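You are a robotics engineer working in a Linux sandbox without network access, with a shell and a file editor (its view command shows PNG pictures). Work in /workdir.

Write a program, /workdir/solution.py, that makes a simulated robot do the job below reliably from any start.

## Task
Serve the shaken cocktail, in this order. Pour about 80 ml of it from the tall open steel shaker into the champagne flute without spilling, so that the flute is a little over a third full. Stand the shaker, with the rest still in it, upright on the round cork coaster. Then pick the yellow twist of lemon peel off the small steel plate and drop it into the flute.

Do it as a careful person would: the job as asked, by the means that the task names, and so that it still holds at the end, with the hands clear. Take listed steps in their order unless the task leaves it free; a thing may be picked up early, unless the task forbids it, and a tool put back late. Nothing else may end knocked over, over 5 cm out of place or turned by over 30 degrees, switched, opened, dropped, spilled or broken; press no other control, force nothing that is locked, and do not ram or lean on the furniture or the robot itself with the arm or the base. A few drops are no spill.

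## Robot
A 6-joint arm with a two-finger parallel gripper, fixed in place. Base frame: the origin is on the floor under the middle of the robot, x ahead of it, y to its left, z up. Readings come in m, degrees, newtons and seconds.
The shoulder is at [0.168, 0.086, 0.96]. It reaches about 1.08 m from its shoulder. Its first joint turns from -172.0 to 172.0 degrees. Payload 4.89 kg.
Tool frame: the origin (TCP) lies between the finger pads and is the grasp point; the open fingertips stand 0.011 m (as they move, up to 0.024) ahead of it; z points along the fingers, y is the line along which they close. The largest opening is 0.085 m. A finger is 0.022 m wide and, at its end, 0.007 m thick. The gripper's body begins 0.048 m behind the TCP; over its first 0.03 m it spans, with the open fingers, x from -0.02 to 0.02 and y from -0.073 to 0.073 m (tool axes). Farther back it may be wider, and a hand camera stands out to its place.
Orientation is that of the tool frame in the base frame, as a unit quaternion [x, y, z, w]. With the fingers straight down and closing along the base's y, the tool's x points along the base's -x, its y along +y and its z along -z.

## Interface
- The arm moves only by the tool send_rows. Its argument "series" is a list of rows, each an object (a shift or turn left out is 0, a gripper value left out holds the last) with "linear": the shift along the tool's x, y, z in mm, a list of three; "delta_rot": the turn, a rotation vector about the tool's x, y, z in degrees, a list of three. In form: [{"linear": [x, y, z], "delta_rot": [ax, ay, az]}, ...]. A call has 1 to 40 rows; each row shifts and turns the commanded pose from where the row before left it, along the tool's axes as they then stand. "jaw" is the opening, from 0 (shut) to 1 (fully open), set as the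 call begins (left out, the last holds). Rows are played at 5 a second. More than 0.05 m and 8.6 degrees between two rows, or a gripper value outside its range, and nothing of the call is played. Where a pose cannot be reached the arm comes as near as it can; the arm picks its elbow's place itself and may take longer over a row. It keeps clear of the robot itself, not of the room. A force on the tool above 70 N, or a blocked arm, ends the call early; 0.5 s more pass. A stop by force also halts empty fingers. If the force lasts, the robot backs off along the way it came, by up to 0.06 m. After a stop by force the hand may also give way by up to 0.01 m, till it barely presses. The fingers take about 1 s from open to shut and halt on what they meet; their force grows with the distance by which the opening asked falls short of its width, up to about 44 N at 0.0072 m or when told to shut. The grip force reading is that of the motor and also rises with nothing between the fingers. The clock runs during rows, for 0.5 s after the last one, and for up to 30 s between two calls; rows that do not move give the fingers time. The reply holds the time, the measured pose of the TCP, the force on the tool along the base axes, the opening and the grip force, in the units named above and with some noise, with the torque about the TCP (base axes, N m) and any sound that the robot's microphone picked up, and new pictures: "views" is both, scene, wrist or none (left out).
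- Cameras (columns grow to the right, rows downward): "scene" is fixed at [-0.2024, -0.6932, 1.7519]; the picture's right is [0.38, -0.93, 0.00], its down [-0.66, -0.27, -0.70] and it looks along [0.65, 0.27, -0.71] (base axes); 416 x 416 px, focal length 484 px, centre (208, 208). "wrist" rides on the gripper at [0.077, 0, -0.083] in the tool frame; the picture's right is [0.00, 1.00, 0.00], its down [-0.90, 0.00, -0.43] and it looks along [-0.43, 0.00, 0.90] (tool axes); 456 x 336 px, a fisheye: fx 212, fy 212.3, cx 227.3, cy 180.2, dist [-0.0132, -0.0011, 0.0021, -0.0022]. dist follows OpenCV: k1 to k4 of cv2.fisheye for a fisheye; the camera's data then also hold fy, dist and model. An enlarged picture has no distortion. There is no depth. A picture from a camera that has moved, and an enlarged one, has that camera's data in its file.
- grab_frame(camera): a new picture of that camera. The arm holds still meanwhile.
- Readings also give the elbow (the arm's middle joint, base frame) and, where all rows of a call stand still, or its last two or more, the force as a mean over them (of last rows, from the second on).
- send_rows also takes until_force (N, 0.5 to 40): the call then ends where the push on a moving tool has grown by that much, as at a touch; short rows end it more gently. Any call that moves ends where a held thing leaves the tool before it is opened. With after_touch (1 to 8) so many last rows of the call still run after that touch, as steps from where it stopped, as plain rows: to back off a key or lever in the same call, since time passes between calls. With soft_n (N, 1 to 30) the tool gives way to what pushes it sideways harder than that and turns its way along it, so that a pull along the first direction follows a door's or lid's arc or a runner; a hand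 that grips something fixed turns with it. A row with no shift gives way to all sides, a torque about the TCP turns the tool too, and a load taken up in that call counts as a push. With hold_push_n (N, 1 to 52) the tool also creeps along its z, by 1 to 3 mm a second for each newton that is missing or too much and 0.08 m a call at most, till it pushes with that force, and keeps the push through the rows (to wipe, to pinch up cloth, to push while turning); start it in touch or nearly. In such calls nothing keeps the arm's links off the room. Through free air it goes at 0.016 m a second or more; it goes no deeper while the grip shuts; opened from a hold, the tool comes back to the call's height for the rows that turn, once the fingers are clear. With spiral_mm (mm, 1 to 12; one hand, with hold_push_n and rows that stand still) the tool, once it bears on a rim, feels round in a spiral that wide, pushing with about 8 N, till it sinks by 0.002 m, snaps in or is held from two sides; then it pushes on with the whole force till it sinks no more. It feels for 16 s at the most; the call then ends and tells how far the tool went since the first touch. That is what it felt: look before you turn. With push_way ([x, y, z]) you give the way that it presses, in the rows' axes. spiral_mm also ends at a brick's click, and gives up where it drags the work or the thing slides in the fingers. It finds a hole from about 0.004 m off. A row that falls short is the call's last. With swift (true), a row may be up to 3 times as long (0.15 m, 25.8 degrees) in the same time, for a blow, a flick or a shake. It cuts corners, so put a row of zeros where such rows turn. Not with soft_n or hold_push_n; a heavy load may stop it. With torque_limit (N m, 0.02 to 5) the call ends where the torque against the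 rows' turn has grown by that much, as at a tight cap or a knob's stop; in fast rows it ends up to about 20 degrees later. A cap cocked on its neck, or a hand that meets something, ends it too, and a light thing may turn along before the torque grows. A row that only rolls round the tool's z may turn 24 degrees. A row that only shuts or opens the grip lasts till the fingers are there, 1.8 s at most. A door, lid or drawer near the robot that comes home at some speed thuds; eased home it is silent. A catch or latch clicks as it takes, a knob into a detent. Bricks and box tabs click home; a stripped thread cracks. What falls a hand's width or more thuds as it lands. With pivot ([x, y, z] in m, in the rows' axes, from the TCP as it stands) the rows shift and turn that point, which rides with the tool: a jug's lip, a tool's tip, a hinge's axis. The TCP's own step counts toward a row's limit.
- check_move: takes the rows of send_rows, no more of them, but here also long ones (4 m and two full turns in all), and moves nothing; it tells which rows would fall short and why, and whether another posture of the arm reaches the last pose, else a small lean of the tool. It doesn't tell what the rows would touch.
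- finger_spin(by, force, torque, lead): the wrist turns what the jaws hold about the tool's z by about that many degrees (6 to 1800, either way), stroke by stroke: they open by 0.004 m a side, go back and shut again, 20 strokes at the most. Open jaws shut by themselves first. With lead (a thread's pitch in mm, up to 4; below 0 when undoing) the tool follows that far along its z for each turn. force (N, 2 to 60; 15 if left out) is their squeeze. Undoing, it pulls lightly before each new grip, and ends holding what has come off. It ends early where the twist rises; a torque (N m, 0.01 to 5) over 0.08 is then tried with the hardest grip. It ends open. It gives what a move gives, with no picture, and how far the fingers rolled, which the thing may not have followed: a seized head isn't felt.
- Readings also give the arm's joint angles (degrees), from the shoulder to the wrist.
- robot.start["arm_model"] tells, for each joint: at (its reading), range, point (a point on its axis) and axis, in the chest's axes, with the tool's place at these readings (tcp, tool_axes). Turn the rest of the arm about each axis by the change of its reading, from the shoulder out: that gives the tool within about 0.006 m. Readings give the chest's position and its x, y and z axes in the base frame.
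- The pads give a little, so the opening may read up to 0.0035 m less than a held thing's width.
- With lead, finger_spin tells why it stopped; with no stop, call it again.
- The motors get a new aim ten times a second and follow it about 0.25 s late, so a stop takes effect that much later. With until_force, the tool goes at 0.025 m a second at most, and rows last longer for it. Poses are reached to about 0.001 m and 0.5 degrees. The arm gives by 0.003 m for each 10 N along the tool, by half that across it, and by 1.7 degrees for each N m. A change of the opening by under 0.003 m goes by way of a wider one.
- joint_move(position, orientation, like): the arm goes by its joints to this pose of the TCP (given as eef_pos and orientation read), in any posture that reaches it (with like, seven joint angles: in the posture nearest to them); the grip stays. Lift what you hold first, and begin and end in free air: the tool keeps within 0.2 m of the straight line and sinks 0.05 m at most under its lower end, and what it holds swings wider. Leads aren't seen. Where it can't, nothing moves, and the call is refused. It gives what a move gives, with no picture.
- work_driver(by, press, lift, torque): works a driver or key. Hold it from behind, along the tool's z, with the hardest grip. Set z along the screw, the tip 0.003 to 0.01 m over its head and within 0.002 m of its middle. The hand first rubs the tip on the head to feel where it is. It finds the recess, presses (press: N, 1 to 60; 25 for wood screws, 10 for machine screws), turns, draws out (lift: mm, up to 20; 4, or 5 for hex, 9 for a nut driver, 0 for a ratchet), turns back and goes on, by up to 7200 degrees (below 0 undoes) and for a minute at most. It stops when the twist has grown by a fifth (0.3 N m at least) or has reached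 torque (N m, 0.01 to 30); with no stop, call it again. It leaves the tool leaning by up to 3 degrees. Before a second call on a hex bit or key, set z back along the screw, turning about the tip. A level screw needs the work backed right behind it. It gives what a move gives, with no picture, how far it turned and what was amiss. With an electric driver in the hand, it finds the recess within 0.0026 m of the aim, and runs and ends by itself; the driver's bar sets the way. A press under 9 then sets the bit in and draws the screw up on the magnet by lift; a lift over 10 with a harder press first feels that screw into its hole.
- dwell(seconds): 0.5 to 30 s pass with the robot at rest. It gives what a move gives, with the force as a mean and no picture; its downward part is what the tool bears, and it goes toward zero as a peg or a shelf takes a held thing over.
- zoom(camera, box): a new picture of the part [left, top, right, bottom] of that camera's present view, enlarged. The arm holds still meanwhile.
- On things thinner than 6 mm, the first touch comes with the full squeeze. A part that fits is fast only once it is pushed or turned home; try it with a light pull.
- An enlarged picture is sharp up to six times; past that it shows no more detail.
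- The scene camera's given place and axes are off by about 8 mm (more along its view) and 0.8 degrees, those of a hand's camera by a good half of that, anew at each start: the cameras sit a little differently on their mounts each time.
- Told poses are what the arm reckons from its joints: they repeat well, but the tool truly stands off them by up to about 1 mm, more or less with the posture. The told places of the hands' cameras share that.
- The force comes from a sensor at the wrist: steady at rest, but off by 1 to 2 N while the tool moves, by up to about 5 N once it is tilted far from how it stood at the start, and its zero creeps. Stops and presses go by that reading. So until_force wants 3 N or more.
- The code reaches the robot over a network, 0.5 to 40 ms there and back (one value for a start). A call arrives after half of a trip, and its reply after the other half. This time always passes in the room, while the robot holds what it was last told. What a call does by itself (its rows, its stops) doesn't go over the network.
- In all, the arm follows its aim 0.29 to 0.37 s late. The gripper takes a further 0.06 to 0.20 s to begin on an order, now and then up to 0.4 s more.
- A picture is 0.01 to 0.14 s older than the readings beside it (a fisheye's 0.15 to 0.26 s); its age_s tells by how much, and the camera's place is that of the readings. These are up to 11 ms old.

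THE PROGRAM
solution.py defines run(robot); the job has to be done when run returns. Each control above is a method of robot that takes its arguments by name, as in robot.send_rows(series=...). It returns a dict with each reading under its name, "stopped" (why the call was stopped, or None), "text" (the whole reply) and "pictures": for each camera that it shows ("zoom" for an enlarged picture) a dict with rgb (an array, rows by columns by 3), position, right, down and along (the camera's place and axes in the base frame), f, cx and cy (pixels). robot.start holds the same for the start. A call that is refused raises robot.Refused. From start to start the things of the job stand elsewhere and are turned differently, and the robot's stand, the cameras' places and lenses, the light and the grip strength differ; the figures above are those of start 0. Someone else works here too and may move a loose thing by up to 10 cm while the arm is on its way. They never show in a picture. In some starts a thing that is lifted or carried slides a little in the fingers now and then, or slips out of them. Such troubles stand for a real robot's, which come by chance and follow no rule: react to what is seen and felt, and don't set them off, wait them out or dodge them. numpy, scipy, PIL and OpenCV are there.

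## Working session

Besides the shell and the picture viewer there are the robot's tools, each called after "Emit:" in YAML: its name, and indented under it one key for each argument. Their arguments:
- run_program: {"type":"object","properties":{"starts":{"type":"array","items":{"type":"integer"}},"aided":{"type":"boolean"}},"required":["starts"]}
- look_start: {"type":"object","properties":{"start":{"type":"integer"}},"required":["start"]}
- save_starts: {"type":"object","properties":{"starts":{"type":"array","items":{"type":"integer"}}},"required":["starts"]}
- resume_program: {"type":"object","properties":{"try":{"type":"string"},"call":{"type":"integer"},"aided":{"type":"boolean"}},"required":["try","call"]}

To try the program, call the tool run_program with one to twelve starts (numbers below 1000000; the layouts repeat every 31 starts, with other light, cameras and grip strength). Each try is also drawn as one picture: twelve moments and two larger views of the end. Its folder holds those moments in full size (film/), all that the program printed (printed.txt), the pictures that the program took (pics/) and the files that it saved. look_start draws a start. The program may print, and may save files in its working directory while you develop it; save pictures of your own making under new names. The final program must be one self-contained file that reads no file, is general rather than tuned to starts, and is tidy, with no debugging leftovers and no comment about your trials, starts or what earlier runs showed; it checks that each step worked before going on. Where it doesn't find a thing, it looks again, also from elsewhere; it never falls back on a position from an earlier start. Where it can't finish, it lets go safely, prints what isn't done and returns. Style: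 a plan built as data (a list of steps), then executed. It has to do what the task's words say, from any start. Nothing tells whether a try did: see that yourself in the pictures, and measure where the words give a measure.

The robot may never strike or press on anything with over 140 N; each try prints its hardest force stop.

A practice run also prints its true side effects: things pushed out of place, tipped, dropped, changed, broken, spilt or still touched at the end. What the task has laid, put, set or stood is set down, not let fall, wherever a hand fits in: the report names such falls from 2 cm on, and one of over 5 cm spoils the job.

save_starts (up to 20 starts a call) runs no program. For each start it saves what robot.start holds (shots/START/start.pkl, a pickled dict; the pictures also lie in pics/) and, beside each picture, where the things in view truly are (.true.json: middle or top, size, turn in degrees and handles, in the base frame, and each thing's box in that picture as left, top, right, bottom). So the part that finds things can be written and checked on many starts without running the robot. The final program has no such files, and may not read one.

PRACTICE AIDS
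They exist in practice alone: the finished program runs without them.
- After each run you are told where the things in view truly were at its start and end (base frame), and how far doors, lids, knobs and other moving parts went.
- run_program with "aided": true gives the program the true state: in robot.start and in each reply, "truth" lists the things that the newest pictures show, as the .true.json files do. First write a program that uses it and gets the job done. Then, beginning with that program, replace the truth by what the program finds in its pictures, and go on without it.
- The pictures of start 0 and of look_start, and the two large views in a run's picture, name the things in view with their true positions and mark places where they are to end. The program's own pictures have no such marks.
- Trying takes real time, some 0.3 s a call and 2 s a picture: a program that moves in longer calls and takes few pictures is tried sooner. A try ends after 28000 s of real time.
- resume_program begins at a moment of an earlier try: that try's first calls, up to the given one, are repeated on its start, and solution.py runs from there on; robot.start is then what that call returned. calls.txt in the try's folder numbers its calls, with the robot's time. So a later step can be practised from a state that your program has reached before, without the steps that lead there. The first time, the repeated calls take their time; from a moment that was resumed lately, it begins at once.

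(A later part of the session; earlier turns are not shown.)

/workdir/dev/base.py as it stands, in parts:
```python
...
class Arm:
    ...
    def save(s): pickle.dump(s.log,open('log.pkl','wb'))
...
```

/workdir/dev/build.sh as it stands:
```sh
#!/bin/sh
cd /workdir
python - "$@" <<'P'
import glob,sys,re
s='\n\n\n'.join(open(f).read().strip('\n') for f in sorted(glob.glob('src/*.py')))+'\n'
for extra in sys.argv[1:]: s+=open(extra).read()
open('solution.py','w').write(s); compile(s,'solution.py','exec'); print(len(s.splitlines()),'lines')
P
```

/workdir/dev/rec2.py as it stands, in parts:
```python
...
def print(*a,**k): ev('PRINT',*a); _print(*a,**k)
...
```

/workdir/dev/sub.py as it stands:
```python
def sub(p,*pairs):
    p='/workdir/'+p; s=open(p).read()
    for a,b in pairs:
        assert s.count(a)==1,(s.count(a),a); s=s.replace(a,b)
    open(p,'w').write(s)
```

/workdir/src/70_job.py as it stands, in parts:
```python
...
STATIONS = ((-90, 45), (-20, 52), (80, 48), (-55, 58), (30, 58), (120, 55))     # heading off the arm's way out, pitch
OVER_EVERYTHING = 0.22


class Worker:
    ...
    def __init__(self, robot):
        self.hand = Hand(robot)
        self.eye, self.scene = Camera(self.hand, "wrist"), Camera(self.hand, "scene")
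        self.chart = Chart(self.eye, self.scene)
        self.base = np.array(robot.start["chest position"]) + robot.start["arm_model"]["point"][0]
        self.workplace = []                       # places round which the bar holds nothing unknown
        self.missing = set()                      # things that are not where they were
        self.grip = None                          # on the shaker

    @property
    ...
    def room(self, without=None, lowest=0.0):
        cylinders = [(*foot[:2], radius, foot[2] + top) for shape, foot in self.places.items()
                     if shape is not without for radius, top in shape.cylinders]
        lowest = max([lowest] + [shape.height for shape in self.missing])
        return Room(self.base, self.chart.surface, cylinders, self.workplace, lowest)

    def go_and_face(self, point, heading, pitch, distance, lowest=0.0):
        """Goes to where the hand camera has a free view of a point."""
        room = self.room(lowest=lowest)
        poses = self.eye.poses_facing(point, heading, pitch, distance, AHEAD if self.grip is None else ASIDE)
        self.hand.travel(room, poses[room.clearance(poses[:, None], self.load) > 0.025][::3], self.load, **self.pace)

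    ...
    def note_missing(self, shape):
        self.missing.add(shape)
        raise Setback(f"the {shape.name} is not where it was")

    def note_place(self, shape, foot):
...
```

Emit:
run_program:
  starts: [184,185,186,187,188,189,190,191,192,195,197,201]

```text
start 184: the program ran to its end; ended at 270 s after 137 calls; force stops 0; side effects: none; picture: runs/037_start184/film.png
truly, at the start (base frame, m): cocktail shaker middle [0.221, -0.571, 1.008], turned -84.0 degrees; champagne flute middle [0.345, -0.727, 0.991], turned 12.0 degrees; coaster middle [0.506, -0.465, 0.923], turned -99.0 degrees; lemon twist middle [0.568, -0.659, 0.927], turned 0.0 degrees; shaker cap middle [-0.06, -0.428, 0.988], turned 0.0 degrees; Ivystill gin bottle middle [0.174, -0.428, 1.036], turned 6.0 degrees; sugar syrup bottle middle [-0.109, -0.622, 0.985], turned -75.0 degrees; ice cube middle [-0.192, -0.558, 0.99], turned -2.0 degrees; strainer lid middle [-0.06, -0.428, 0.958], turned 0.0 degrees; ice cube middle [-0.196, -0.54, 0.966], turned 0.0 degrees; ice cube middle [-0.234, -0.555, 0.989], turned 3.0 degrees; ice cube middle [-0.213, -0.571, 0.965], turned -1.0 degrees; gallery tray middle [-0.162, -0.598, 0.963], turned 0.0 degrees; lemon juice bottle middle [-0.202, -0.658, 0.985], turned -5.0 degrees; ice cup middle [-0.212, -0.55, 0.964], turned 0.0 degrees; ice cube middle [-0.228, -0.538, 0.966], turned 0.0 degrees
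truly, at the end (base frame, m): cocktail shaker middle [0.507, -0.464, 1.014], turned 31.0 degrees; champagne flute middle [0.345, -0.727, 0.991], turned 12.0 degrees; coaster middle [0.506, -0.465, 0.923], turned -99.0 degrees; jigger middle [0.381, -0.495, 0.958], turned 0.0 degrees; garnish plate middle [0.57, -0.66, 0.926], turned 0.0 degrees; Ivystill gin bottle middle [0.174, -0.428, 1.036], turned 6.0 degrees
Served 80 ml with the twist; the shaker stands on the coaster.

start 185: the program ran to its end; ended at 325 s after 168 calls; force stops 0; side effects: none; picture: runs/037_start185/film.png
truly, at the start (base frame, m): cocktail shaker middle [0.07, -0.619, 1.008], turned -107.0 degrees; champagne flute middle [0.336, -0.725, 0.991], turned 107.0 degrees; coaster middle [0.437, -0.494, 0.923], turned -173.0 degrees; lemon twist middle [0.468, -0.659, 0.927], turned 0.0 degrees; Ivystill gin bottle middle [0.074, -0.428, 1.036], turned 6.0 degrees; jigger middle [0.281, -0.495, 0.958], turned 0.0 degrees; shaker cap middle [-0.16, -0.428, 0.988], turned 0.0 degrees
truly, at the end (base frame, m): cocktail shaker middle [0.439, -0.492, 1.014], turned -56.0 degrees; champagne flute middle [0.336, -0.725, 0.991], turned 107.0 degrees; coaster middle [0.437, -0.494, 0.923], turned -173.0 degrees; jigger middle [0.281, -0.495, 0.958], turned 0.0 degrees; garnish plate middle [0.47, -0.663, 0.926], turned 1.0 degrees; ice cube middle [0.666, -0.474, 1.007], turned -151.0 degrees; ice tongs middle [0.63, -0.638, 0.935], turned 88.0 degrees; ice cube middle [0.664, -0.429, 1.007], turned 154.0 degrees; ice cube middle [0.663, -0.445, 0.983], turned -179.0 degrees; ice cube middle [0.695, -0.492, 0.983], turned -75.0 degrees; ice cube middle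 [0.71, -0.45, 1.007], turned 30.0 degrees; ice cube middle [0.684, -0.411, 0.983], turned 121.0 degrees; ice cube middle [0.71, -0.45, 0.984], turned 0.0 degrees; ice cube middle [0.707, -0.402, 1.007], turned 92.0 degrees; Ivystill gin bottle middle [0.074, -0.428, 1.036], turned 6.0 degrees
Could not pick up the shaker: the shaker has slid far in the fingers
Served 81 ml with the twist; the shaker stands on the coaster.

start 186: the program ran to its end; ended at 276 s after 144 calls; force stops 0; side effects: none; picture: runs/037_start186/film.png
truly, at the start (base frame, m): cocktail shaker middle [0.233, -0.592, 1.008], turned -106.0 degrees; champagne flute middle [0.429, -0.678, 0.991], turned -103.0 degrees; coaster middle [0.531, -0.49, 0.923], turned 66.0 degrees; lemon twist middle [0.568, -0.659, 0.927], turned 0.0 degrees; Ivystill gin bottle middle [0.174, -0.428, 1.036], turned 6.0 degrees
truly, at the end (base frame, m): cocktail shaker middle [0.532, -0.49, 1.014], turned -24.0 degrees; champagne flute middle [0.429, -0.678, 0.991], turned -103.0 degrees; coaster middle [0.531, -0.49, 0.923], turned 66.0 degrees; jigger middle [0.381, -0.495, 0.958], turned 0.0 degrees; Ivystill gin bottle middle [0.174, -0.428, 1.036], turned 6.0 degrees; garnish plate middle [0.57, -0.66, 0.926], turned 0.0 degrees
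Served 80 ml with the twist; the shaker stands on the coaster.

start 187: the program ran to its end; ended at 257 s after 137 calls; force stops 0; side effects: none; picture: runs/037_start187/film.png
truly, at the start (base frame, m): cocktail shaker middle [0.151, -0.561, 1.008], turned -169.0 degrees; champagne flute middle [0.295, -0.56, 0.991], turned -4.0 degrees; coaster middle [0.553, -0.408, 0.923], turned 81.0 degrees; lemon twist middle [0.568, -0.609, 0.927], turned 0.0 degrees; Ivystill gin bottle middle [0.174, -0.378, 1.036], turned 6.0 degrees; jigger middle [0.381, -0.445, 0.958], turned 0.0 degrees
truly, at the end (base frame, m): cocktail shaker middle [0.551, -0.412, 1.014], turned -164.0 degrees; champagne flute middle [0.295, -0.56, 0.991], turned -4.0 degrees; coaster middle [0.553, -0.408, 0.923], turned 81.0 degrees; jigger middle [0.381, -0.445, 0.958], turned 0.0 degrees; Ivystill gin bottle middle [0.174, -0.378, 1.036], turned 6.0 degrees; garnish plate middle [0.57, -0.606, 0.926], turned 0.0 degrees; ice cube middle [0.766, -0.424, 1.007], turned -151.0 degrees
Served 79 ml with the twist; the shaker stands on the coaster.

start 188: the program ran to its end; ended at 272 s after 141 calls; force stops 0; side effects: none; picture: runs/037_start188/film.png
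truly, at the start (base frame, m): cocktail shaker middle [0.241, -0.465, 1.008], turned 96.0 degrees; champagne flute middle [0.265, -0.59, 0.991], turned -131.0 degrees; coaster middle [0.428, -0.464, 0.923], turned -6.0 degrees; lemon twist middle [0.518, -0.659, 0.927], turned 0.0 degrees; Ivystill gin bottle middle [0.124, -0.428, 1.036], turned 6.0 degrees; shaker cap middle [-0.11, -0.428, 0.988], turned 0.0 degrees; jigger middle [0.331, -0.495, 0.958], turned 0.0 degrees; strainer lid middle [-0.11, -0.428, 0.958], turned 0.0 degrees; sugar syrup bottle middle [-0.159, -0.622, 0.985], turned -75.0 degrees
truly, at the end (base frame, m): cocktail shaker middle [0.43, -0.463, 1.014], turned -176.0 degrees; champagne flute middle [0.265, -0.59, 0.991], turned -131.0 degrees; coaster middle [0.428, -0.464, 0.923], turned -6.0 degrees; jigger middle [0.331, -0.495, 0.958], turned 0.0 degrees; Ivystill gin bottle middle [0.124, -0.428, 1.036], turned 6.0 degrees; garnish plate middle [0.52, -0.663, 0.926], turned 1.0 degrees
Served 79 ml with the twist; the shaker stands on the coaster.

start 189: the program ran to its end; ended at 282 s after 143 calls; force stops 0; side effects: none; picture: runs/037_start189/film.png
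truly, at the start (base frame, m): cocktail shaker middle [0.212, -0.594, 1.008], turned -147.0 degrees; champagne flute middle [0.207, -0.756, 0.991], turned 165.0 degrees; coaster middle [0.497, -0.447, 0.923], turned -45.0 degrees; lemon twist middle [0.518, -0.659, 0.927], turned 0.0 degrees; jigger middle [0.331, -0.495, 0.958], turned 0.0 degrees; Ivystill gin bottle middle [0.124, -0.428, 1.036], turned 6.0 degrees; ice cube middle [0.714, -0.429, 1.007], turned 154.0 degrees
truly, at the end (base frame, m): cocktail shaker middle [0.499, -0.448, 1.014], turned -25.0 degrees; champagne flute middle [0.207, -0.756, 0.991], turned 165.0 degrees; coaster middle [0.497, -0.447, 0.923], turned -45.0 degrees; jigger middle [0.331, -0.495, 0.958], turned 0.0 degrees; Ivystill gin bottle middle [0.124, -0.428, 1.036], turned 6.0 degrees; garnish plate middle [0.52, -0.66, 0.926], turned 0.0 degrees
truly, parts that move: grenadine pump slides from 0 (shut) to 13 (open) mm: -0 at the start, -0 to -0 on the way, -0 at the end
Served 77 ml with the twist; the shaker stands on the coaster.

start 190: the program ran to its end; ended at 277 s after 142 calls; force stops 0; side effects: none; picture: runs/037_start190/film.png
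truly, at the start (base frame, m): cocktail shaker middle [0.388, -0.45, 1.008], turned 179.0 degrees; champagne flute middle [0.257, -0.693, 0.991], turned -99.0 degrees; coaster middle [0.54, -0.543, 0.923], turned -54.0 degrees; lemon twist middle [0.518, -0.709, 0.927], turned 0.0 degrees
truly, at the end (base frame, m): cocktail shaker middle [0.541, -0.544, 1.014], turned -45.0 degrees; champagne flute middle [0.257, -0.693, 0.991], turned -99.0 degrees; coaster middle [0.54, -0.543, 0.923], turned -54.0 degrees; jigger middle [0.331, -0.545, 0.958], turned 0.0 degrees; Ivystill gin bottle middle [0.124, -0.478, 1.036], turned 6.0 degrees; garnish plate middle [0.52, -0.706, 0.926], turned 0.0 degrees
Served 79 ml with the twist; the shaker stands on the coaster.

start 191: the program ran to its end; ended at 265 s after 140 calls; force stops 0; side effects: none; picture: runs/037_start191/film.png
truly, at the start (base frame, m): cocktail shaker middle [0.196, -0.61, 1.008], turned 177.0 degrees; champagne flute middle [0.442, -0.349, 0.991], turned 171.0 degrees; coaster middle [0.554, -0.384, 0.923], turned -120.0 degrees; lemon twist middle [0.568, -0.609, 0.927], turned 0.0 degrees; jigger middle [0.381, -0.445, 0.958], turned 0.0 degrees; Ivystill gin bottle middle [0.174, -0.378, 1.036], turned 6.0 degrees
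truly, at the end (base frame, m): cocktail shaker middle [0.552, -0.385, 1.014], turned 62.0 degrees; champagne flute middle [0.442, -0.349, 0.991], turned 171.0 degrees; coaster middle [0.554, -0.384, 0.923], turned -120.0 degrees; jigger middle [0.381, -0.445, 0.958], turned 0.0 degrees; Ivystill gin bottle middle [0.174, -0.378, 1.036], turned 6.0 degrees; garnish plate middle [0.571, -0.605, 0.926], turned -1.0 degrees; ice cube middle [0.766, -0.424, 1.007], turned -151.0 degrees; ice cube middle [0.764, -0.379, 1.007], turned 154.0 degrees
Served 79 ml with the twist; the shaker stands on the coaster.

start 192: the program ran to its end; ended at 270 s after 137 calls; force stops 0; side effects: none; picture: runs/037_start192/film.png
truly, at the start (base frame, m): cocktail shaker middle [0.073, -0.545, 1.008], turned 4.0 degrees; champagne flute middle [0.318, -0.652, 0.991], turned -31.0 degrees; coaster middle [0.409, -0.412, 0.923], turned 172.0 degrees; lemon twist middle [0.468, -0.659, 0.927], turned 0.0 degrees
truly, at the end (base frame, m): cocktail shaker middle [0.409, -0.412, 1.014], turned 129.0 degrees; champagne flute middle [0.318, -0.652, 0.991], turned -31.0 degrees; coaster middle [0.409, -0.412, 0.923], turned 172.0 degrees; jigger middle [0.281, -0.495, 0.958], turned 0.0 degrees; garnish plate middle [0.47, -0.656, 0.926], turned 0.0 degrees; ice cube middle [0.666, -0.474, 1.007], turned -151.0 degrees; ice tongs middle [0.63, -0.638, 0.935], turned 88.0 degrees; ice cube middle [0.71, -0.45, 1.007], turned 30.0 degrees; Ivystill gin bottle middle [0.074, -0.428, 1.036], turned 6.0 degrees; ice cube middle [0.707, -0.402, 1.007], turned 92.0 degrees; ice cube middle [0.71, -0.45, 0.984], turned 0.0 degrees; ice pail middle [0.71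, -0.45, 0.97], turned 0.0 degrees
Served 78 ml with the twist; the shaker stands on the coaster.

start 195: the program ran to its end; ended at 263 s after 140 calls; force stops 0; side effects: none; picture: runs/037_start195/film.png
truly, at the start (base frame, m): cocktail shaker middle [0.075, -0.581, 1.008], turned 27.0 degrees; champagne flute middle [0.419, -0.365, 0.991], turned -34.0 degrees; coaster middle [0.549, -0.467, 0.923], turned 81.0 degrees; lemon twist middle [0.518, -0.609, 0.927], turned 0.0 degrees; Ivystill gin bottle middle [0.124, -0.378, 1.036], turned 6.0 degrees; jigger middle [0.331, -0.445, 0.958], turned 0.0 degrees
truly, at the end (base frame, m): cocktail shaker middle [0.551, -0.47, 1.014], turned -107.0 degrees; champagne flute middle [0.419, -0.365, 0.991], turned -34.0 degrees; coaster middle [0.549, -0.467, 0.923], turned 80.0 degrees; jigger middle [0.331, -0.445, 0.958], turned 0.0 degrees; garnish plate middle [0.519, -0.613, 0.926], turned -1.0 degrees; Ivystill gin bottle middle [0.124, -0.378, 1.036], turned 6.0 degrees; ice cube middle [0.716, -0.424, 1.007], turned -151.0 degrees; ice cube middle [0.714, -0.379, 1.007], turned 154.0 degrees; ice tongs middle [0.68, -0.588, 0.935], turned 88.0 degrees; ice cube middle [0.745, -0.442, 0.983], turned -75.0 degrees; ice cube middle [0.76, -0.4, 1.007], turned 30.0 degrees; ice cube middle [0.734, -0.361, 0.983], turned 121.0 degrees
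truly, parts that move: grenadine pump slides from 0 (shut) to 13 (open) mm: -0 at the start, -0 to -0 on the way, -0 at the end
Served 78 ml with the twist; the shaker stands on the coaster.

start 197: the program ran to its end; ended at 272 s after 141 calls; force stops 0; side effects: none; picture: runs/037_start197/film.png
truly, at the start (base frame, m): cocktail shaker middle [0.677, -0.303, 1.008], turned -72.0 degrees; champagne flute middle [0.584, -0.395, 0.991], turned -171.0 degrees; coaster middle [0.619, -0.035, 0.923], turned 71.0 degrees; lemon twist middle [0.832, -0.171, 0.927], turned 45.0 degrees
truly, at the end (base frame, m): cocktail shaker middle [0.622, -0.035, 1.014], turned -75.0 degrees; champagne flute middle [0.584, -0.395, 0.991], turned -171.0 degrees; coaster middle [0.619, -0.035, 0.923], turned 71.0 degrees; jigger middle [0.584, -0.187, 0.958], turned 45.0 degrees; Ivystill gin bottle middle [0.39, -0.286, 1.036], turned 51.0 degrees; garnish plate middle [0.834, -0.17, 0.926], turned 45.0 degrees
Served 79 ml with the twist; the shaker stands on the coaster.

start 201: the program ran to its end; ended at 287 s after 159 calls; force stops 0; side effects: none; picture: runs/037_start201/film.png
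truly, at the start (base frame, m): cocktail shaker middle [0.199, -0.525, 1.008], turned 0.0 degrees; champagne flute middle [0.23, -0.659, 0.991], turned -158.0 degrees; coaster middle [0.488, -0.563, 0.923], turned 20.0 degrees; lemon twist middle [0.468, -0.709, 0.927], turned 0.0 degrees; Ivystill gin bottle middle [0.074, -0.478, 1.036], turned 6.0 degrees; shaker cap middle [-0.16, -0.478, 0.988], turned 0.0 degrees; strainer lid middle [-0.16, -0.478, 0.958], turned 0.0 degrees; sugar syrup bottle middle [-0.209, -0.672, 0.985], turned -75.0 degrees; ice cube middle [-0.292, -0.608, 0.99], turned -2.0 degrees; jigger middle [0.281, -0.545, 0.958], turned 0.0 degrees; ice cube middle [-0.296, -0.59, 0.966], turned 0.0 degrees; gallery tray middle [-0.262, -0.648, 0.963], turned 0.0 degrees; ice cube middle [-0.334, -0.605, 0.989], turned 3.0 degrees; ice cube middle [-0.313, -0.621, 0.965], turned -1.0 degrees; ice cup middle [-0.312, -0.6, 0.964], turned 0.0 degrees; ice cube middle [-0.328, -0.588, 0.966], turned 0.0 degrees
truly, at the end (base frame, m): cocktail shaker middle [0.489, -0.564, 1.014], turned 25.0 degrees; champagne flute middle [0.23, -0.659, 0.991], turned -158.0 degrees; coaster middle [0.488, -0.563, 0.923], turned 20.0 degrees; jigger middle [0.281, -0.545, 0.958], turned 0.0 degrees; Ivystill gin bottle middle [0.074, -0.478, 1.036], turned 6.0 degrees; garnish plate middle [0.47, -0.714, 0.926], turned 0.0 degrees; ice cube middle [0.666, -0.524, 1.007], turned -151.0 degrees; ice cube middle [0.664, -0.479, 1.007], turned 154.0 degrees; ice cube middle [0.663, -0.495, 0.983], turned -179.0 degrees
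truly, parts that move: glasswasher start button slides from 0 (shut) to 2 (open) mm: -0 at the start, -0 to -0 on the way, -0 at the end
Could not stand the shaker on the coaster: the coaster is not where it was
Served 82 ml with the twist; the shaker stands on the coaster.
```

```bash
cd /workdir; cmp solution.py runs/037_start201/solution.py && echo same file; python - <<'P'
from PIL import Image, ImageDraw
import glob
rs=[184,185,186,187,188,189,190,191,192,195,197,201]
s=Image.new('RGB',(4*400,3*400))
for i,n in enumerate(rs):
    im=Image.open(sorted(glob.glob(f'runs/037_start{n}/film/*.png'))[-1]).convert('RGB').resize((400,400)); ImageDraw.Draw(im).text((4,4),str(n),fill=(0,255,0)); s.paste(im,(i%4*400,i//4*400))
s.save('v/ends.png')
fs=sorted(glob.glob('runs/037_start201/pics/*.png')); print([f.split('/')[-1][:-4] for f in fs[18:]])
P
sed -n 84,128p runs/037_start201/calls.txt | tr '\n' ';'
```

```text
same file
['041_zoom', '045_zoom', '050_wrist', '054_wrist', '061_wrist', '062_zoom', '069_wrist', '070_zoom', '074_wrist', '078_wrist', '079_zoom', '083_wrist', '084_zoom', '087_wrist', '088_zoom', '092_wrist', '093_zoom', '100_wrist', '105_wrist', '106_zoom', '111_zoom', '112_zoom', '113_zoom', '114_zoom', '115_zoom', '116_zoom', '117_zoom', '119_zoom', '120_wrist', '124_wrist', '125_zoom', '130_wrist', '132_zoom', '134_wrist', '145_zoom', '146_zoom', '154_zoom', '155_zoom', '159_zoom', '173_zoom', '176_zoom', '182_zoom', '183_zoom', '187_zoom']
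84 167.0 s grab_frame;85 169.0 s zoom;86 170.4 s dwell;87 170.8 s check_move;88 172.5 s send_rows;89 173.8 s dwell;90 173.9 s zoom;91 173.9 s zoom;92 174.0 s zoom;93 174.1 s zoom;94 174.2 s zoom;95 174.3 s zoom;96 174.4 s zoom;97 174.5 s zoom;98 174.8 s grab_frame;99 177.2 s check_move;100 179.0 s send_rows;101 180.4 s dwell;102 180.4 s grab_frame;103 182.1 s zoom;104 182.7 s check_move;105 188.6 s send_rows;106 189.9 s dwell;107 189.9 s grab_frame;108 194.9 s send_rows;109 195.0 s zoom;110 196.4 s dwell;111 196.4 s grab_frame;112 200.1 s send_rows;113 203.6 s send_rows;114 206.1 s send_rows;115 209.2 s send_rows;116 211.9 s send_rows;117 212.2 s check_move;118 214.3 s send_rows;119 215.7 s dwell;120 215.7 s zoom;121 215.8 s zoom;122 217.2 s dwell;123 219.9 s send_rows;124 220.2 s check_move;125 228.9 s send_rows;126 230.6 s send_rows;127 231.9 s dwell;128 231.9 s zoom;
```

View /workdir/v/ends.png

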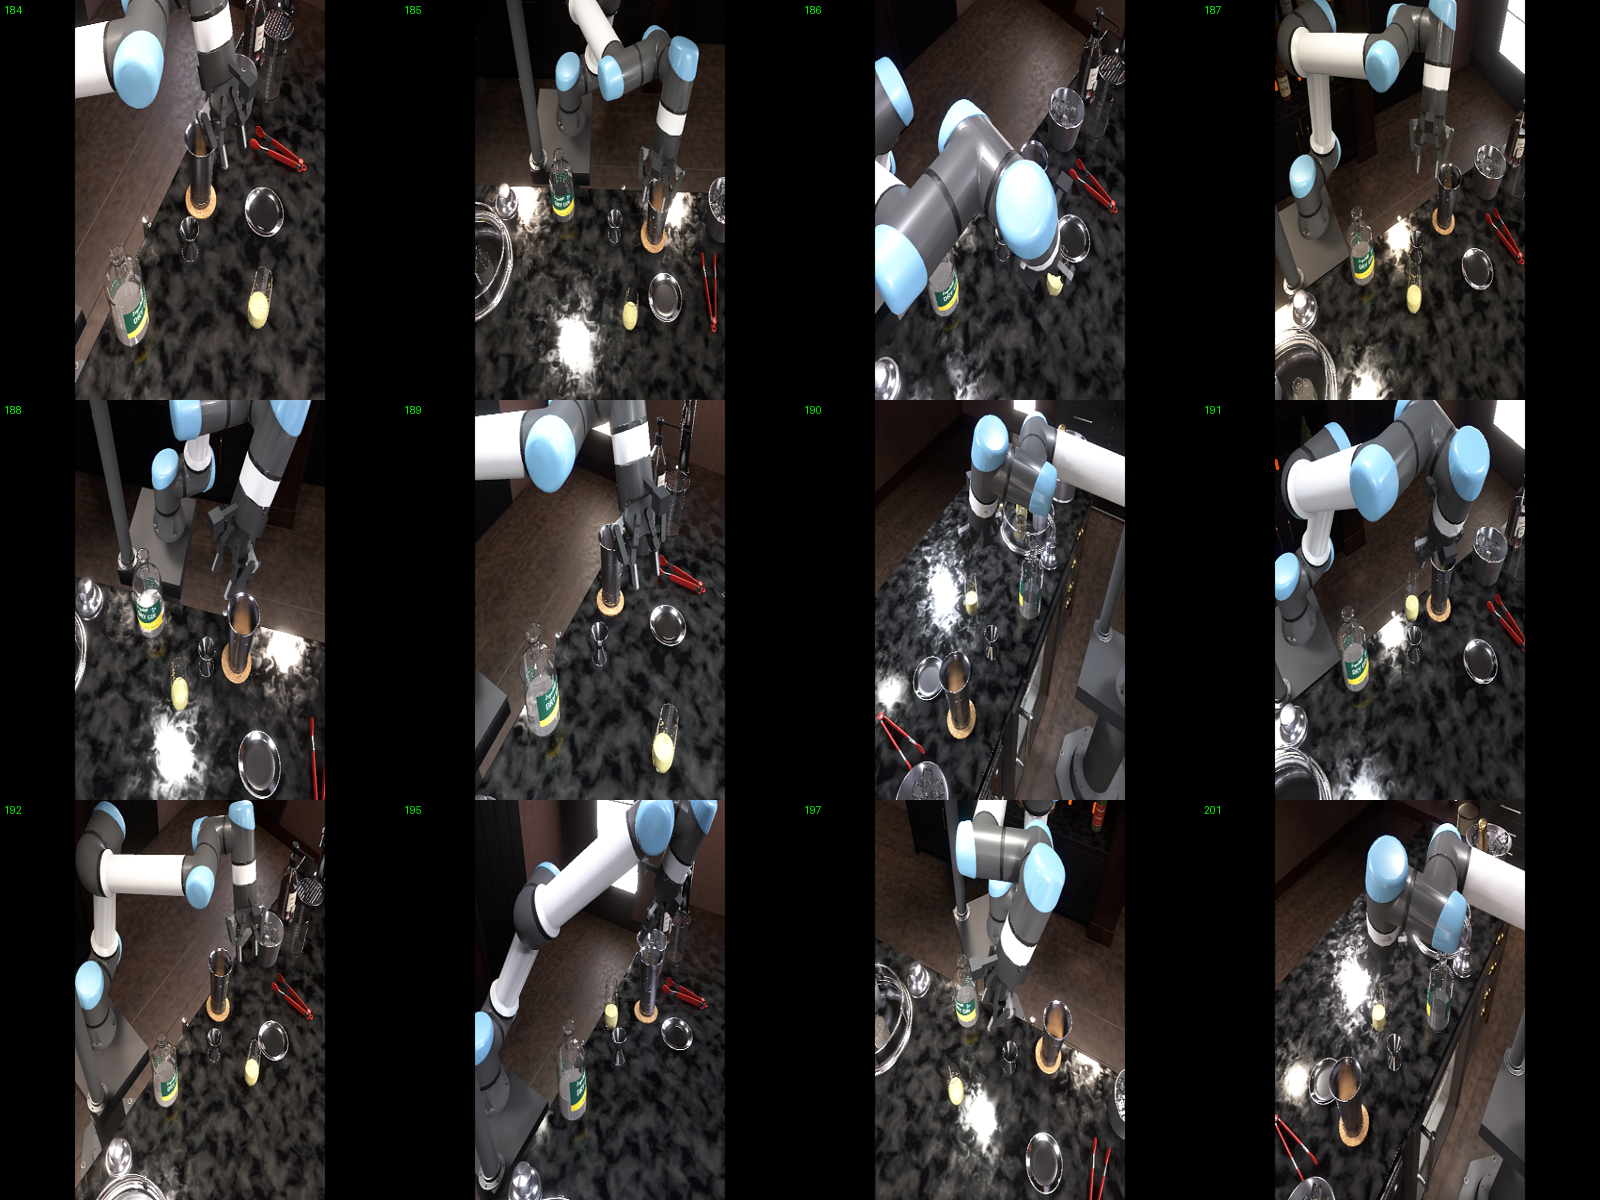

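```bash
cd /workdir; python - <<'P'
from PIL import Image
fs=['105_wrist','106_zoom','125_zoom']
s=Image.new('RGB',(3*456,456))
for i,f in enumerate(fs):
    im=Image.open(f'runs/037_start201/pics/{f}.png').convert('RGB'); im.thumbnail((456,456)); s.paste(im,(i*456,0))
s.save('v/s.png')
P
grep -n "#" solution.py | grep -v "# ----" | grep -i -E "start|trial|run |earlier|debug|todo|try " ; grep -n "open(\|pickle\|truth\|import " solution.py; grep -c "print(" solution.py
```

```text
7:import itertools
8:from contextlib import contextmanager, suppress
9:from dataclasses import dataclass, replace
10:from functools import partial
12:import cv2
13:import numpy as np
14:from scipy import ndimage, optimize
15:from scipy.spatial import ConvexHull
16:from scipy.spatial.transform import Rotation
3
```

View /workdir/v/s.png

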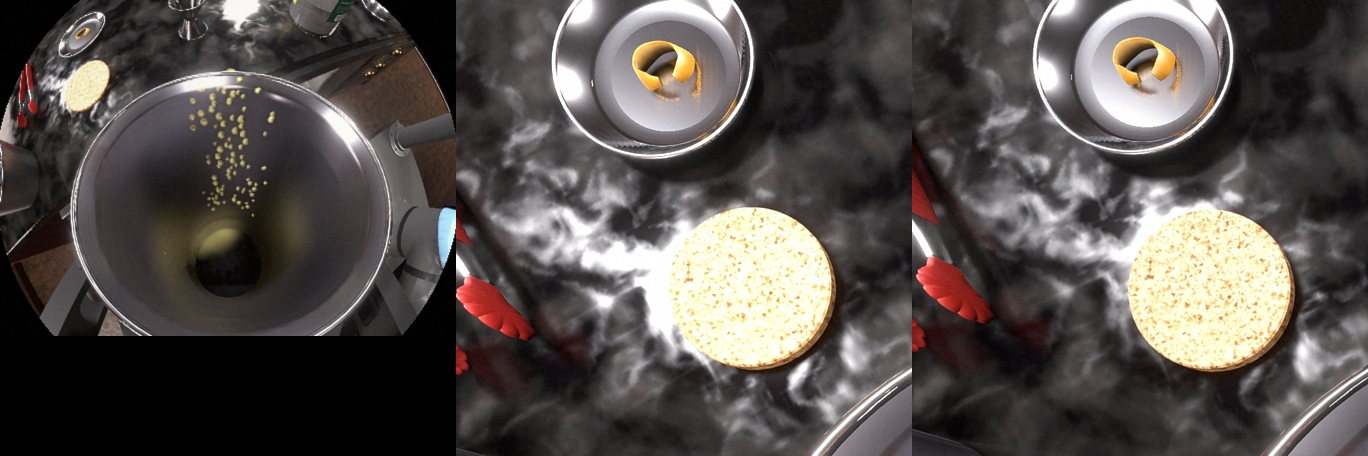

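```bash
cd /workdir; cp -r src old/src_037; python - <<'P'
exec(open('dev/sub.py').read())
sub('src/70_job.py',('''OVER_EVERYTHING = 0.22
''','''OVER_EVERYTHING = 0.22
SIDESTEPS = (0, 20, -20, 40, -40)                 # of the viewpoint after a thing was not seen, to get out of a glare
'''),('''        self.grip = None                          # on the shaker
''','''        self.misses = 0
        self.grip = None                          # on the shaker
'''),('''        room = self.room(lowest=lowest)
        poses = self.eye''','''        room = self.room(lowest=lowest)
        heading = heading + SIDESTEPS[self.misses % len(SIDESTEPS)]
        poses = self.eye'''),('''        self.missing.add(shape)
        raise''','''        self.missing.add(shape)
        self.misses += 1
        raise'''))
P
dev/build.sh; diff old/solution_036.py solution.py; md5sum solution.py
```

```text
1450 lines
897a898
> SIDESTEPS = (0, 20, -20, 40, -40)                 # of the viewpoint after a thing was not seen, to get out of a glare
909a911
>         self.misses = 0
935a938
>         heading = heading + SIDESTEPS[self.misses % len(SIDESTEPS)]
1018a1022
>         self.misses += 1
5dc17bfacd241faa25a21ef2185a16a7  solution.py
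```

Emit:
run_program:
  starts: [193,194,196,198,199,200,202,205,213,214,215,232]

```text
start 193: the program ran to its end; ended at 263 s after 138 calls; force stops 0; side effects: none; picture: runs/038_start193/film.png
truly, at the start (base frame, m): cocktail shaker middle [0.557, -0.334, 1.008], turned 10.0 degrees; champagne flute middle [0.44, -0.267, 0.991], turned 5.0 degrees; coaster middle [0.612, -0.049, 0.923], turned 122.0 degrees; lemon twist middle [0.761, -0.1, 0.927], turned 45.0 degrees; Ivystill gin bottle middle [0.319, -0.215, 1.036], turned 51.0 degrees; shaker cap middle [0.154, -0.38, 0.988], turned 45.0 degrees; strainer lid middle [0.154, -0.38, 0.958], turned 45.0 degrees; sugar syrup bottle middle [0.257, -0.552, 0.985], turned -30.0 degrees; ice cube middle [0.153, -0.565, 0.99], turned 43.0 degrees; jigger middle [0.513, -0.116, 0.958], turned 45.0 degrees
truly, at the end (base frame, m): cocktail shaker middle [0.614, -0.05, 1.014], turned 20.0 degrees; champagne flute middle [0.44, -0.267, 0.991], turned 5.0 degrees; coaster middle [0.612, -0.049, 0.923], turned 122.0 degrees; jigger middle [0.513, -0.116, 0.958], turned 45.0 degrees; Ivystill gin bottle middle [0.319, -0.215, 1.036], turned 51.0 degrees; garnish plate middle [0.764, -0.099, 0.926], turned 45.0 degrees
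Served 78 ml with the twist; the shaker stands on the coaster.

start 194: the program ran to its end; ended at 316 s after 165 calls; force stops 0; side effects: none; picture: runs/038_start194/film.png
truly, at the start (base frame, m): cocktail shaker middle [0.1, -0.586, 1.008], turned -132.0 degrees; champagne flute middle [0.361, -0.529, 0.991], turned -38.0 degrees; coaster middle [0.503, -0.408, 0.923], turned 160.0 degrees; lemon twist middle [0.518, -0.609, 0.927], turned 0.0 degrees; Ivystill gin bottle middle [0.124, -0.378, 1.036], turned 6.0 degrees; shaker cap middle [-0.11, -0.378, 0.988], turned 0.0 degrees; sugar syrup bottle middle [-0.159, -0.572, 0.985], turned -75.0 degrees; strainer lid middle [-0.11, -0.378, 0.958], turned 0.0 degrees; jigger middle [0.331, -0.445, 0.958], turned 0.0 degrees; ice cube middle [-0.242, -0.508, 0.99], turned -2.0 degrees
truly, at the end (base frame, m): cocktail shaker middle [0.503, -0.408, 1.014], turned -87.0 degrees; champagne flute middle [0.361, -0.529, 0.991], turned -38.0 degrees; coaster middle [0.503, -0.408, 0.923], turned 160.0 degrees; jigger middle [0.331, -0.445, 0.958], turned 0.0 degrees; Ivystill gin bottle middle [0.124, -0.378, 1.036], turned 6.0 degrees; garnish plate middle [0.52, -0.614, 0.926], turned 0.0 degrees
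Could not pick up the shaker: the shaker has slid far in the fingers
Served 85 ml with the twist; the shaker stands on the coaster.

start 196: the program ran to its end; ended at 267 s after 137 calls; force stops 0; side effects: none; picture: runs/038_start196/film.png
truly, at the start (base frame, m): cocktail shaker middle [0.242, -0.55, 1.008], turned -95.0 degrees; champagne flute middle [0.289, -0.659, 0.991], turned -29.0 degrees; coaster middle [0.582, -0.444, 0.923], turned 145.0 degrees; lemon twist middle [0.568, -0.659, 0.927], turned 0.0 degrees; jigger middle [0.381, -0.495, 0.958], turned 0.0 degrees; Ivystill gin bottle middle [0.174, -0.428, 1.036], turned 6.0 degrees
truly, at the end (base frame, m): cocktail shaker middle [0.582, -0.444, 1.014], turned -55.0 degrees; champagne flute middle [0.289, -0.659, 0.991], turned -29.0 degrees; coaster middle [0.582, -0.444, 0.923], turned 145.0 degrees; jigger middle [0.381, -0.495, 0.958], turned 0.0 degrees; Ivystill gin bottle middle [0.174, -0.428, 1.036], turned 6.0 degrees; garnish plate middle [0.571, -0.655, 0.926], turned 0.0 degrees
Served 80 ml with the twist; the shaker stands on the coaster.

start 198: the program ran to its end; ended at 278 s after 143 calls; force stops 0; side effects: none; picture: runs/038_start198/film.png
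truly, at the start (base frame, m): cocktail shaker middle [0.075, -0.68, 1.008], turned -41.0 degrees; champagne flute middle [0.188, -0.555, 0.991], turned 171.0 degrees; coaster middle [0.423, -0.412, 0.923], turned 25.0 degrees; lemon twist middle [0.468, -0.659, 0.927], turned 0.0 degrees; Ivystill gin bottle middle [0.074, -0.428, 1.036], turned 6.0 degrees; shaker cap middle [-0.16, -0.428, 0.988], turned 0.0 degrees; sugar syrup bottle middle [-0.209, -0.622, 0.985], turned -75.0 degrees; strainer lid middle [-0.16, -0.428, 0.958], turned 0.0 degrees; ice cube middle [-0.292, -0.558, 0.99], turned -2.0 degrees; ice cube middle [-0.296, -0.54, 0.966], turned 0.0 degrees; gallery tray middle [-0.262, -0.598, 0.963], turned 0.0 degrees; jigger middle [0.281, -0.495, 0.958], turned 0.0 degrees; ice cube middle [-0.334, -0.555, 0.989], turned 3.0 degrees; ice cube middle [-0.313, -0.571, 0.965], turned -1.0 degrees; lemon juice bottle middle [-0.302, -0.658, 0.985], turned -5.0 degrees; ice cup middle [-0.312, -0.55, 0.964], turned 0.0 degrees
truly, at the end (base frame, m): cocktail shaker middle [0.426, -0.414, 1.014], turned -7.0 degrees; champagne flute middle [0.188, -0.555, 0.991], turned 171.0 degrees; coaster middle [0.422, -0.412, 0.923], turned 25.0 degrees; jigger middle [0.281, -0.495, 0.958], turned 0.0 degrees; Ivystill gin bottle middle [0.074, -0.428, 1.036], turned 6.0 degrees; garnish plate middle [0.47, -0.663, 0.926], turned 0.0 degrees; ice cube middle [0.666, -0.474, 1.007], turned -151.0 degrees; ice cube middle [0.664, -0.429, 1.007], turned 154.0 degrees
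Served 82 ml with the twist; the shaker stands on the coaster.

start 199: the program ran to its end; ended at 271 s after 144 calls; force stops 0; side effects: none; picture: runs/038_start199/film.png
truly, at the start (base frame, m): cocktail shaker middle [0.053, -0.606, 1.008], turned -54.0 degrees; champagne flute middle [0.222, -0.738, 0.991], turned -128.0 degrees; coaster middle [0.435, -0.405, 0.923], turned -126.0 degrees; lemon twist middle [0.468, -0.659, 0.927], turned 0.0 degrees; Ivystill gin bottle middle [0.074, -0.428, 1.036], turned 6.0 degrees; jigger middle [0.281, -0.495, 0.958], turned 0.0 degrees; shaker cap middle [-0.16, -0.428, 0.988], turned 0.0 degrees; strainer lid middle [-0.16, -0.428, 0.958], turned 0.0 degrees; sugar syrup bottle middle [-0.209, -0.622, 0.985], turned -75.0 degrees
truly, at the end (base frame, m): cocktail shaker middle [0.437, -0.408, 1.014], turned 7.0 degrees; champagne flute middle [0.222, -0.738, 0.991], turned -128.0 degrees; coaster middle [0.435, -0.405, 0.923], turned -126.0 degrees; jigger middle [0.281, -0.495, 0.958], turned 0.0 degrees; garnish plate middle [0.47, -0.66, 0.926], turned 0.0 degrees; Ivystill gin bottle middle [0.074, -0.428, 1.036], turned 6.0 degrees
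truly, parts that move: grenadine pump slides from 0 (shut) to 13 (open) mm: -0 at the start, -0 to -0 on the way, -0 at the end
Served 82 ml with the twist; the shaker stands on the coaster.

start 200: the program ran to its end; ended at 276 s after 141 calls; force stops 0; side effects: none; picture: runs/038_start200/film.png
truly, at the start (base frame, m): cocktail shaker middle [0.381, -0.682, 1.008], turned 104.0 degrees; champagne flute middle [0.233, -0.702, 0.991], turned 109.0 degrees; coaster middle [0.491, -0.511, 0.923], turned 132.0 degrees; lemon twist middle [0.518, -0.709, 0.927], turned 0.0 degrees; Ivystill gin bottle middle [0.124, -0.478, 1.036], turned 6.0 degrees
truly, at the end (base frame, m): cocktail shaker middle [0.492, -0.513, 1.014], turned -80.0 degrees; champagne flute middle [0.233, -0.702, 0.991], turned 109.0 degrees; coaster middle [0.491, -0.511, 0.923], turned 132.0 degrees; jigger middle [0.331, -0.545, 0.958], turned 0.0 degrees; Ivystill gin bottle middle [0.124, -0.478, 1.036], turned 6.0 degrees; garnish plate middle [0.52, -0.708, 0.926], turned 0.0 degrees
Served 81 ml with the twist; the shaker stands on the coaster.

start 202: the program ran to its end; ended at 266 s after 143 calls; force stops 0; side effects: none; picture: runs/038_start202/film.png
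truly, at the start (base frame, m): cocktail shaker middle [0.291, -0.496, 1.008], turned -3.0 degrees; champagne flute middle [0.551, -0.49, 0.991], turned 18.0 degrees; coaster middle [0.453, -0.352, 0.923], turned 174.0 degrees; lemon twist middle [0.568, -0.609, 0.927], turned 0.0 degrees; Ivystill gin bottle middle [0.174, -0.378, 1.036], turned 6.0 degrees
truly, at the end (base frame, m): cocktail shaker middle [0.453, -0.352, 1.014], turned -92.0 degrees; champagne flute middle [0.551, -0.49, 0.991], turned 18.0 degrees; coaster middle [0.453, -0.352, 0.923], turned 174.0 degrees; jigger middle [0.381, -0.445, 0.958], turned 0.0 degrees; garnish plate middle [0.569, -0.616, 0.926], turned 0.0 degrees; Ivystill gin bottle middle [0.174, -0.378, 1.036], turned 6.0 degrees; ice tongs middle [0.73, -0.588, 0.935], turned 88.0 degrees; ice cube middle [0.766, -0.424, 1.007], turned -151.0 degrees; ice cube middle [0.764, -0.379, 1.007], turned 154.0 degrees
Served 84 ml with the twist; the shaker stands on the coaster.

start 205: the program ran to its end; ended at 258 s after 137 calls; force stops 0; side effects: none; picture: runs/038_start205/film.png
truly, at the start (base frame, m): cocktail shaker middle [0.179, -0.53, 1.008], turned -162.0 degrees; champagne flute middle [0.245, -0.647, 0.991], turned -70.0 degrees; coaster middle [0.491, -0.364, 0.923], turned -20.0 degrees; lemon twist middle [0.468, -0.609, 0.927], turned 0.0 degrees; Ivystill gin bottle middle [0.074, -0.378, 1.036], turned 6.0 degrees; jigger middle [0.281, -0.445, 0.958], turned 0.0 degrees; shaker cap middle [-0.16, -0.378, 0.988], turned 0.0 degrees
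truly, at the end (base frame, m): cocktail shaker middle [0.491, -0.364, 1.014], turned -48.0 degrees; champagne flute middle [0.245, -0.647, 0.991], turned -70.0 degrees; coaster middle [0.491, -0.364, 0.923], turned -21.0 degrees; jigger middle [0.281, -0.445, 0.958], turned 0.0 degrees; garnish plate middle [0.47, -0.615, 0.926], turned 0.0 degrees; Ivystill gin bottle middle [0.074, -0.378, 1.036], turned 6.0 degrees; ice cube middle [0.666, -0.424, 1.007], turned -151.0 degrees; ice tongs middle [0.63, -0.588, 0.935], turned 88.0 degrees; ice cube middle [0.664, -0.379, 1.007], turned 154.0 degrees; ice cube middle [0.663, -0.395, 0.983], turned -179.0 degrees
Served 76 ml with the twist; the shaker stands on the coaster.

start 213: the program ran to its end; ended at 316 s after 167 calls; force stops 0; side effects: none; picture: runs/038_start213/film.png
truly, at the start (base frame, m): cocktail shaker middle [0.022, -0.526, 1.008], turned 3.0 degrees; champagne flute middle [0.183, -0.552, 0.991], turned 129.0 degrees; coaster middle [0.476, -0.377, 0.923], turned -170.0 degrees; lemon twist middle [0.468, -0.609, 0.927], turned 0.0 degrees; jigger middle [0.281, -0.445, 0.958], turned 0.0 degrees; ice cube middle [0.664, -0.379, 1.007], turned 154.0 degrees; ice cube middle [0.707, -0.352, 1.007], turned 92.0 degrees
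truly, at the end (base frame, m): cocktail shaker middle [0.477, -0.379, 1.014], turned 84.0 degrees; champagne flute middle [0.183, -0.552, 0.991], turned 129.0 degrees; coaster middle [0.476, -0.377, 0.923], turned -171.0 degrees; jigger middle [0.281, -0.445, 0.958], turned 0.0 degrees; Ivystill gin bottle middle [0.074, -0.378, 1.036], turned 6.0 degrees; garnish plate middle [0.47, -0.611, 0.926], turned 0.0 degrees
truly, parts that move: grenadine pump slides from 0 (shut) to 13 (open) mm: -0 at the start, -0 to -0 on the way, -0 at the end
Could not pick up the shaker: the shaker has slid far in the fingers
Served 79 ml with the twist; the shaker stands on the coaster.

start 214: the program ran to its end; ended at 264 s after 137 calls; force stops 0; side effects: none; picture: runs/038_start214/film.png
truly, at the start (base frame, m): cocktail shaker middle [0.15, -0.697, 1.008], turned 50.0 degrees; champagne flute middle [0.382, -0.416, 0.991], turned -7.0 degrees; coaster middle [0.542, -0.42, 0.923], turned 144.0 degrees; lemon twist middle [0.518, -0.659, 0.927], turned 0.0 degrees
truly, at the end (base frame, m): cocktail shaker middle [0.543, -0.422, 1.014], turned 159.0 degrees; champagne flute middle [0.382, -0.416, 0.991], turned -7.0 degrees; coaster middle [0.542, -0.42, 0.923], turned 144.0 degrees; jigger middle [0.331, -0.495, 0.958], turned 0.0 degrees; Ivystill gin bottle middle [0.124, -0.428, 1.036], turned 6.0 degrees; garnish plate middle [0.52, -0.66, 0.926], turned 0.0 degrees; ice cube middle [0.716, -0.474, 1.007], turned -151.0 degrees
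truly, parts that move: grenadine pump slides from 0 (shut) to 13 (open) mm: -0 at the start, -0 to -0 on the way, -0 at the end
Served 77 ml with the twist; the shaker stands on the coaster.

start 215: the program ran to its end; ended at 328 s after 171 calls; force stops 0; side effects: none; picture: runs/038_start215/film.png
truly, at the start (base frame, m): cocktail shaker middle [0.221, -0.571, 1.008], turned -84.0 degrees; champagne flute middle [0.345, -0.727, 0.991], turned 12.0 degrees; coaster middle [0.506, -0.465, 0.923], turned -99.0 degrees; lemon twist middle [0.568, -0.659, 0.927], turned 0.0 degrees; Ivystill gin bottle middle [0.174, -0.428, 1.036], turned 6.0 degrees; jigger middle [0.381, -0.495, 0.958], turned 0.0 degrees
truly, at the end (base frame, m): cocktail shaker middle [0.505, -0.461, 1.014], turned 19.0 degrees; champagne flute middle [0.345, -0.727, 0.991], turned 12.0 degrees; coaster middle [0.506, -0.465, 0.923], turned -99.0 degrees; jigger middle [0.381, -0.495, 0.958], turned 0.0 degrees; garnish plate middle [0.57, -0.655, 0.926], turned 0.0 degrees; Ivystill gin bottle middle [0.174, -0.428, 1.036], turned 6.0 degrees
Could not pick up the shaker: the shaker has slid far in the fingers
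Could not pick up the shaker: no room for the hand at the shaker
Could not pick up the shaker: no room for the hand at the shaker
Could not pick up the shaker: no room for the hand at the shaker
Could not pick up the shaker: no room for the hand at the shaker
Could not drop the twist into the flute: stopped in row 40: the held thing left the tool; the commanded pose is now the measured one
Served 79 ml with the twist; the shaker stands on the coaster.

start 232: the program ran to its end; ended at 286 s after 157 calls; force stops 0; side effects: none; picture: runs/038_start232/film.png
truly, at the start (base frame, m): cocktail shaker middle [0.199, -0.525, 1.008], turned 0.0 degrees; champagne flute middle [0.23, -0.659, 0.991], turned -158.0 degrees; coaster middle [0.488, -0.563, 0.923], turned 20.0 degrees; lemon twist middle [0.468, -0.709, 0.927], turned 0.0 degrees; Ivystill gin bottle middle [0.074, -0.478, 1.036], turned 6.0 degrees; shaker cap middle [-0.16, -0.478, 0.988], turned 0.0 degrees; jigger middle [0.281, -0.545, 0.958], turned 0.0 degrees; strainer lid middle [-0.16, -0.478, 0.958], turned 0.0 degrees; sugar syrup bottle middle [-0.209, -0.672, 0.985], turned -75.0 degrees
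truly, at the end (base frame, m): cocktail shaker middle [0.492, -0.563, 1.014], turned 25.0 degrees; champagne flute middle [0.23, -0.659, 0.991], turned -158.0 degrees; coaster middle [0.488, -0.563, 0.923], turned 20.0 degrees; ice cube middle [0.666, -0.524, 1.007], turned -151.0 degrees; ice cube middle [0.664, -0.479, 1.007], turned 154.0 degrees; ice cube middle [0.663, -0.495, 0.983], turned -179.0 degrees; ice cube middle [0.71, -0.5, 1.007], turned 30.0 degrees; ice cube middle [0.707, -0.452, 1.007], turned 92.0 degrees; ice cube middle [0.695, -0.542, 0.983], turned -75.0 degrees; ice cube middle [0.684, -0.461, 0.983], turned 121.0 degrees; jigger middle [0.281, -0.545, 0.958], turned 0.0 degrees; ice cube middle [0.71, -0.5, 0.984], turned 0.0 degrees; ice cube middle [0.712, -0.455, 0.983], turned 49.0 degrees
Could not stand the shaker on the coaster: the coaster is not where it was
Served 76 ml with the twist; the shaker stands on the coaster.
```

```bash
cd /workdir; cp solution.py old/solution_038.py; python - <<'P'
from PIL import Image, ImageDraw
import glob
rs=[193,194,196,198,199,200,202,205,213,214,215,232]
s=Image.new('RGB',(4*400,3*400))
for i,n in enumerate(rs):
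    im=Image.open(f'runs/038_start{n}/film.png').convert('RGB').crop((120,600,520,1000)); ImageDraw.Draw(im).text((4,4),str(n),fill=(0,255,0)); s.paste(im,(i%4*400,i//4*400))
s.save('v/ends.png')
fs=sorted(glob.glob('runs/038_start215/pics/*.png'))[-15:]
s=Image.new('RGB',(5*300,4*300))
g=sorted(glob.glob('runs/038_start232/pics/*.png')); print([f.split('/')[-1][:-4] for f in g[30:]])
k=[i for i in range(34,len(g)-8) if all('zoom' in f for f in g[i:i+9])][0]
for i,f in enumerate(fs+[g[k-1],g[k],g[k+10],g[k+11]]):
    im=Image.open(f).convert('RGB'); im.thumbnail((300,300)); ImageDraw.Draw(im).text((4,4),f[14:17]+' '+f.split('/')[-1],fill=(0,255,0)); s.paste(im,(i%5*300,i//5*300))
s.save('v/s.png')
P
```

```text
['084_zoom', '088_wrist', '089_zoom', '096_wrist', '101_wrist', '102_zoom', '108_zoom', '109_zoom', '110_zoom', '111_zoom', '112_zoom', '113_zoom', '114_zoom', '115_zoom', '116_wrist', '120_wrist', '121_zoom', '126_wrist', '129_zoom', '131_wrist', '141_zoom', '142_zoom', '151_zoom', '152_zoom', '156_zoom', '170_zoom', '173_zoom', '179_zoom', '180_zoom', '184_zoom']
```

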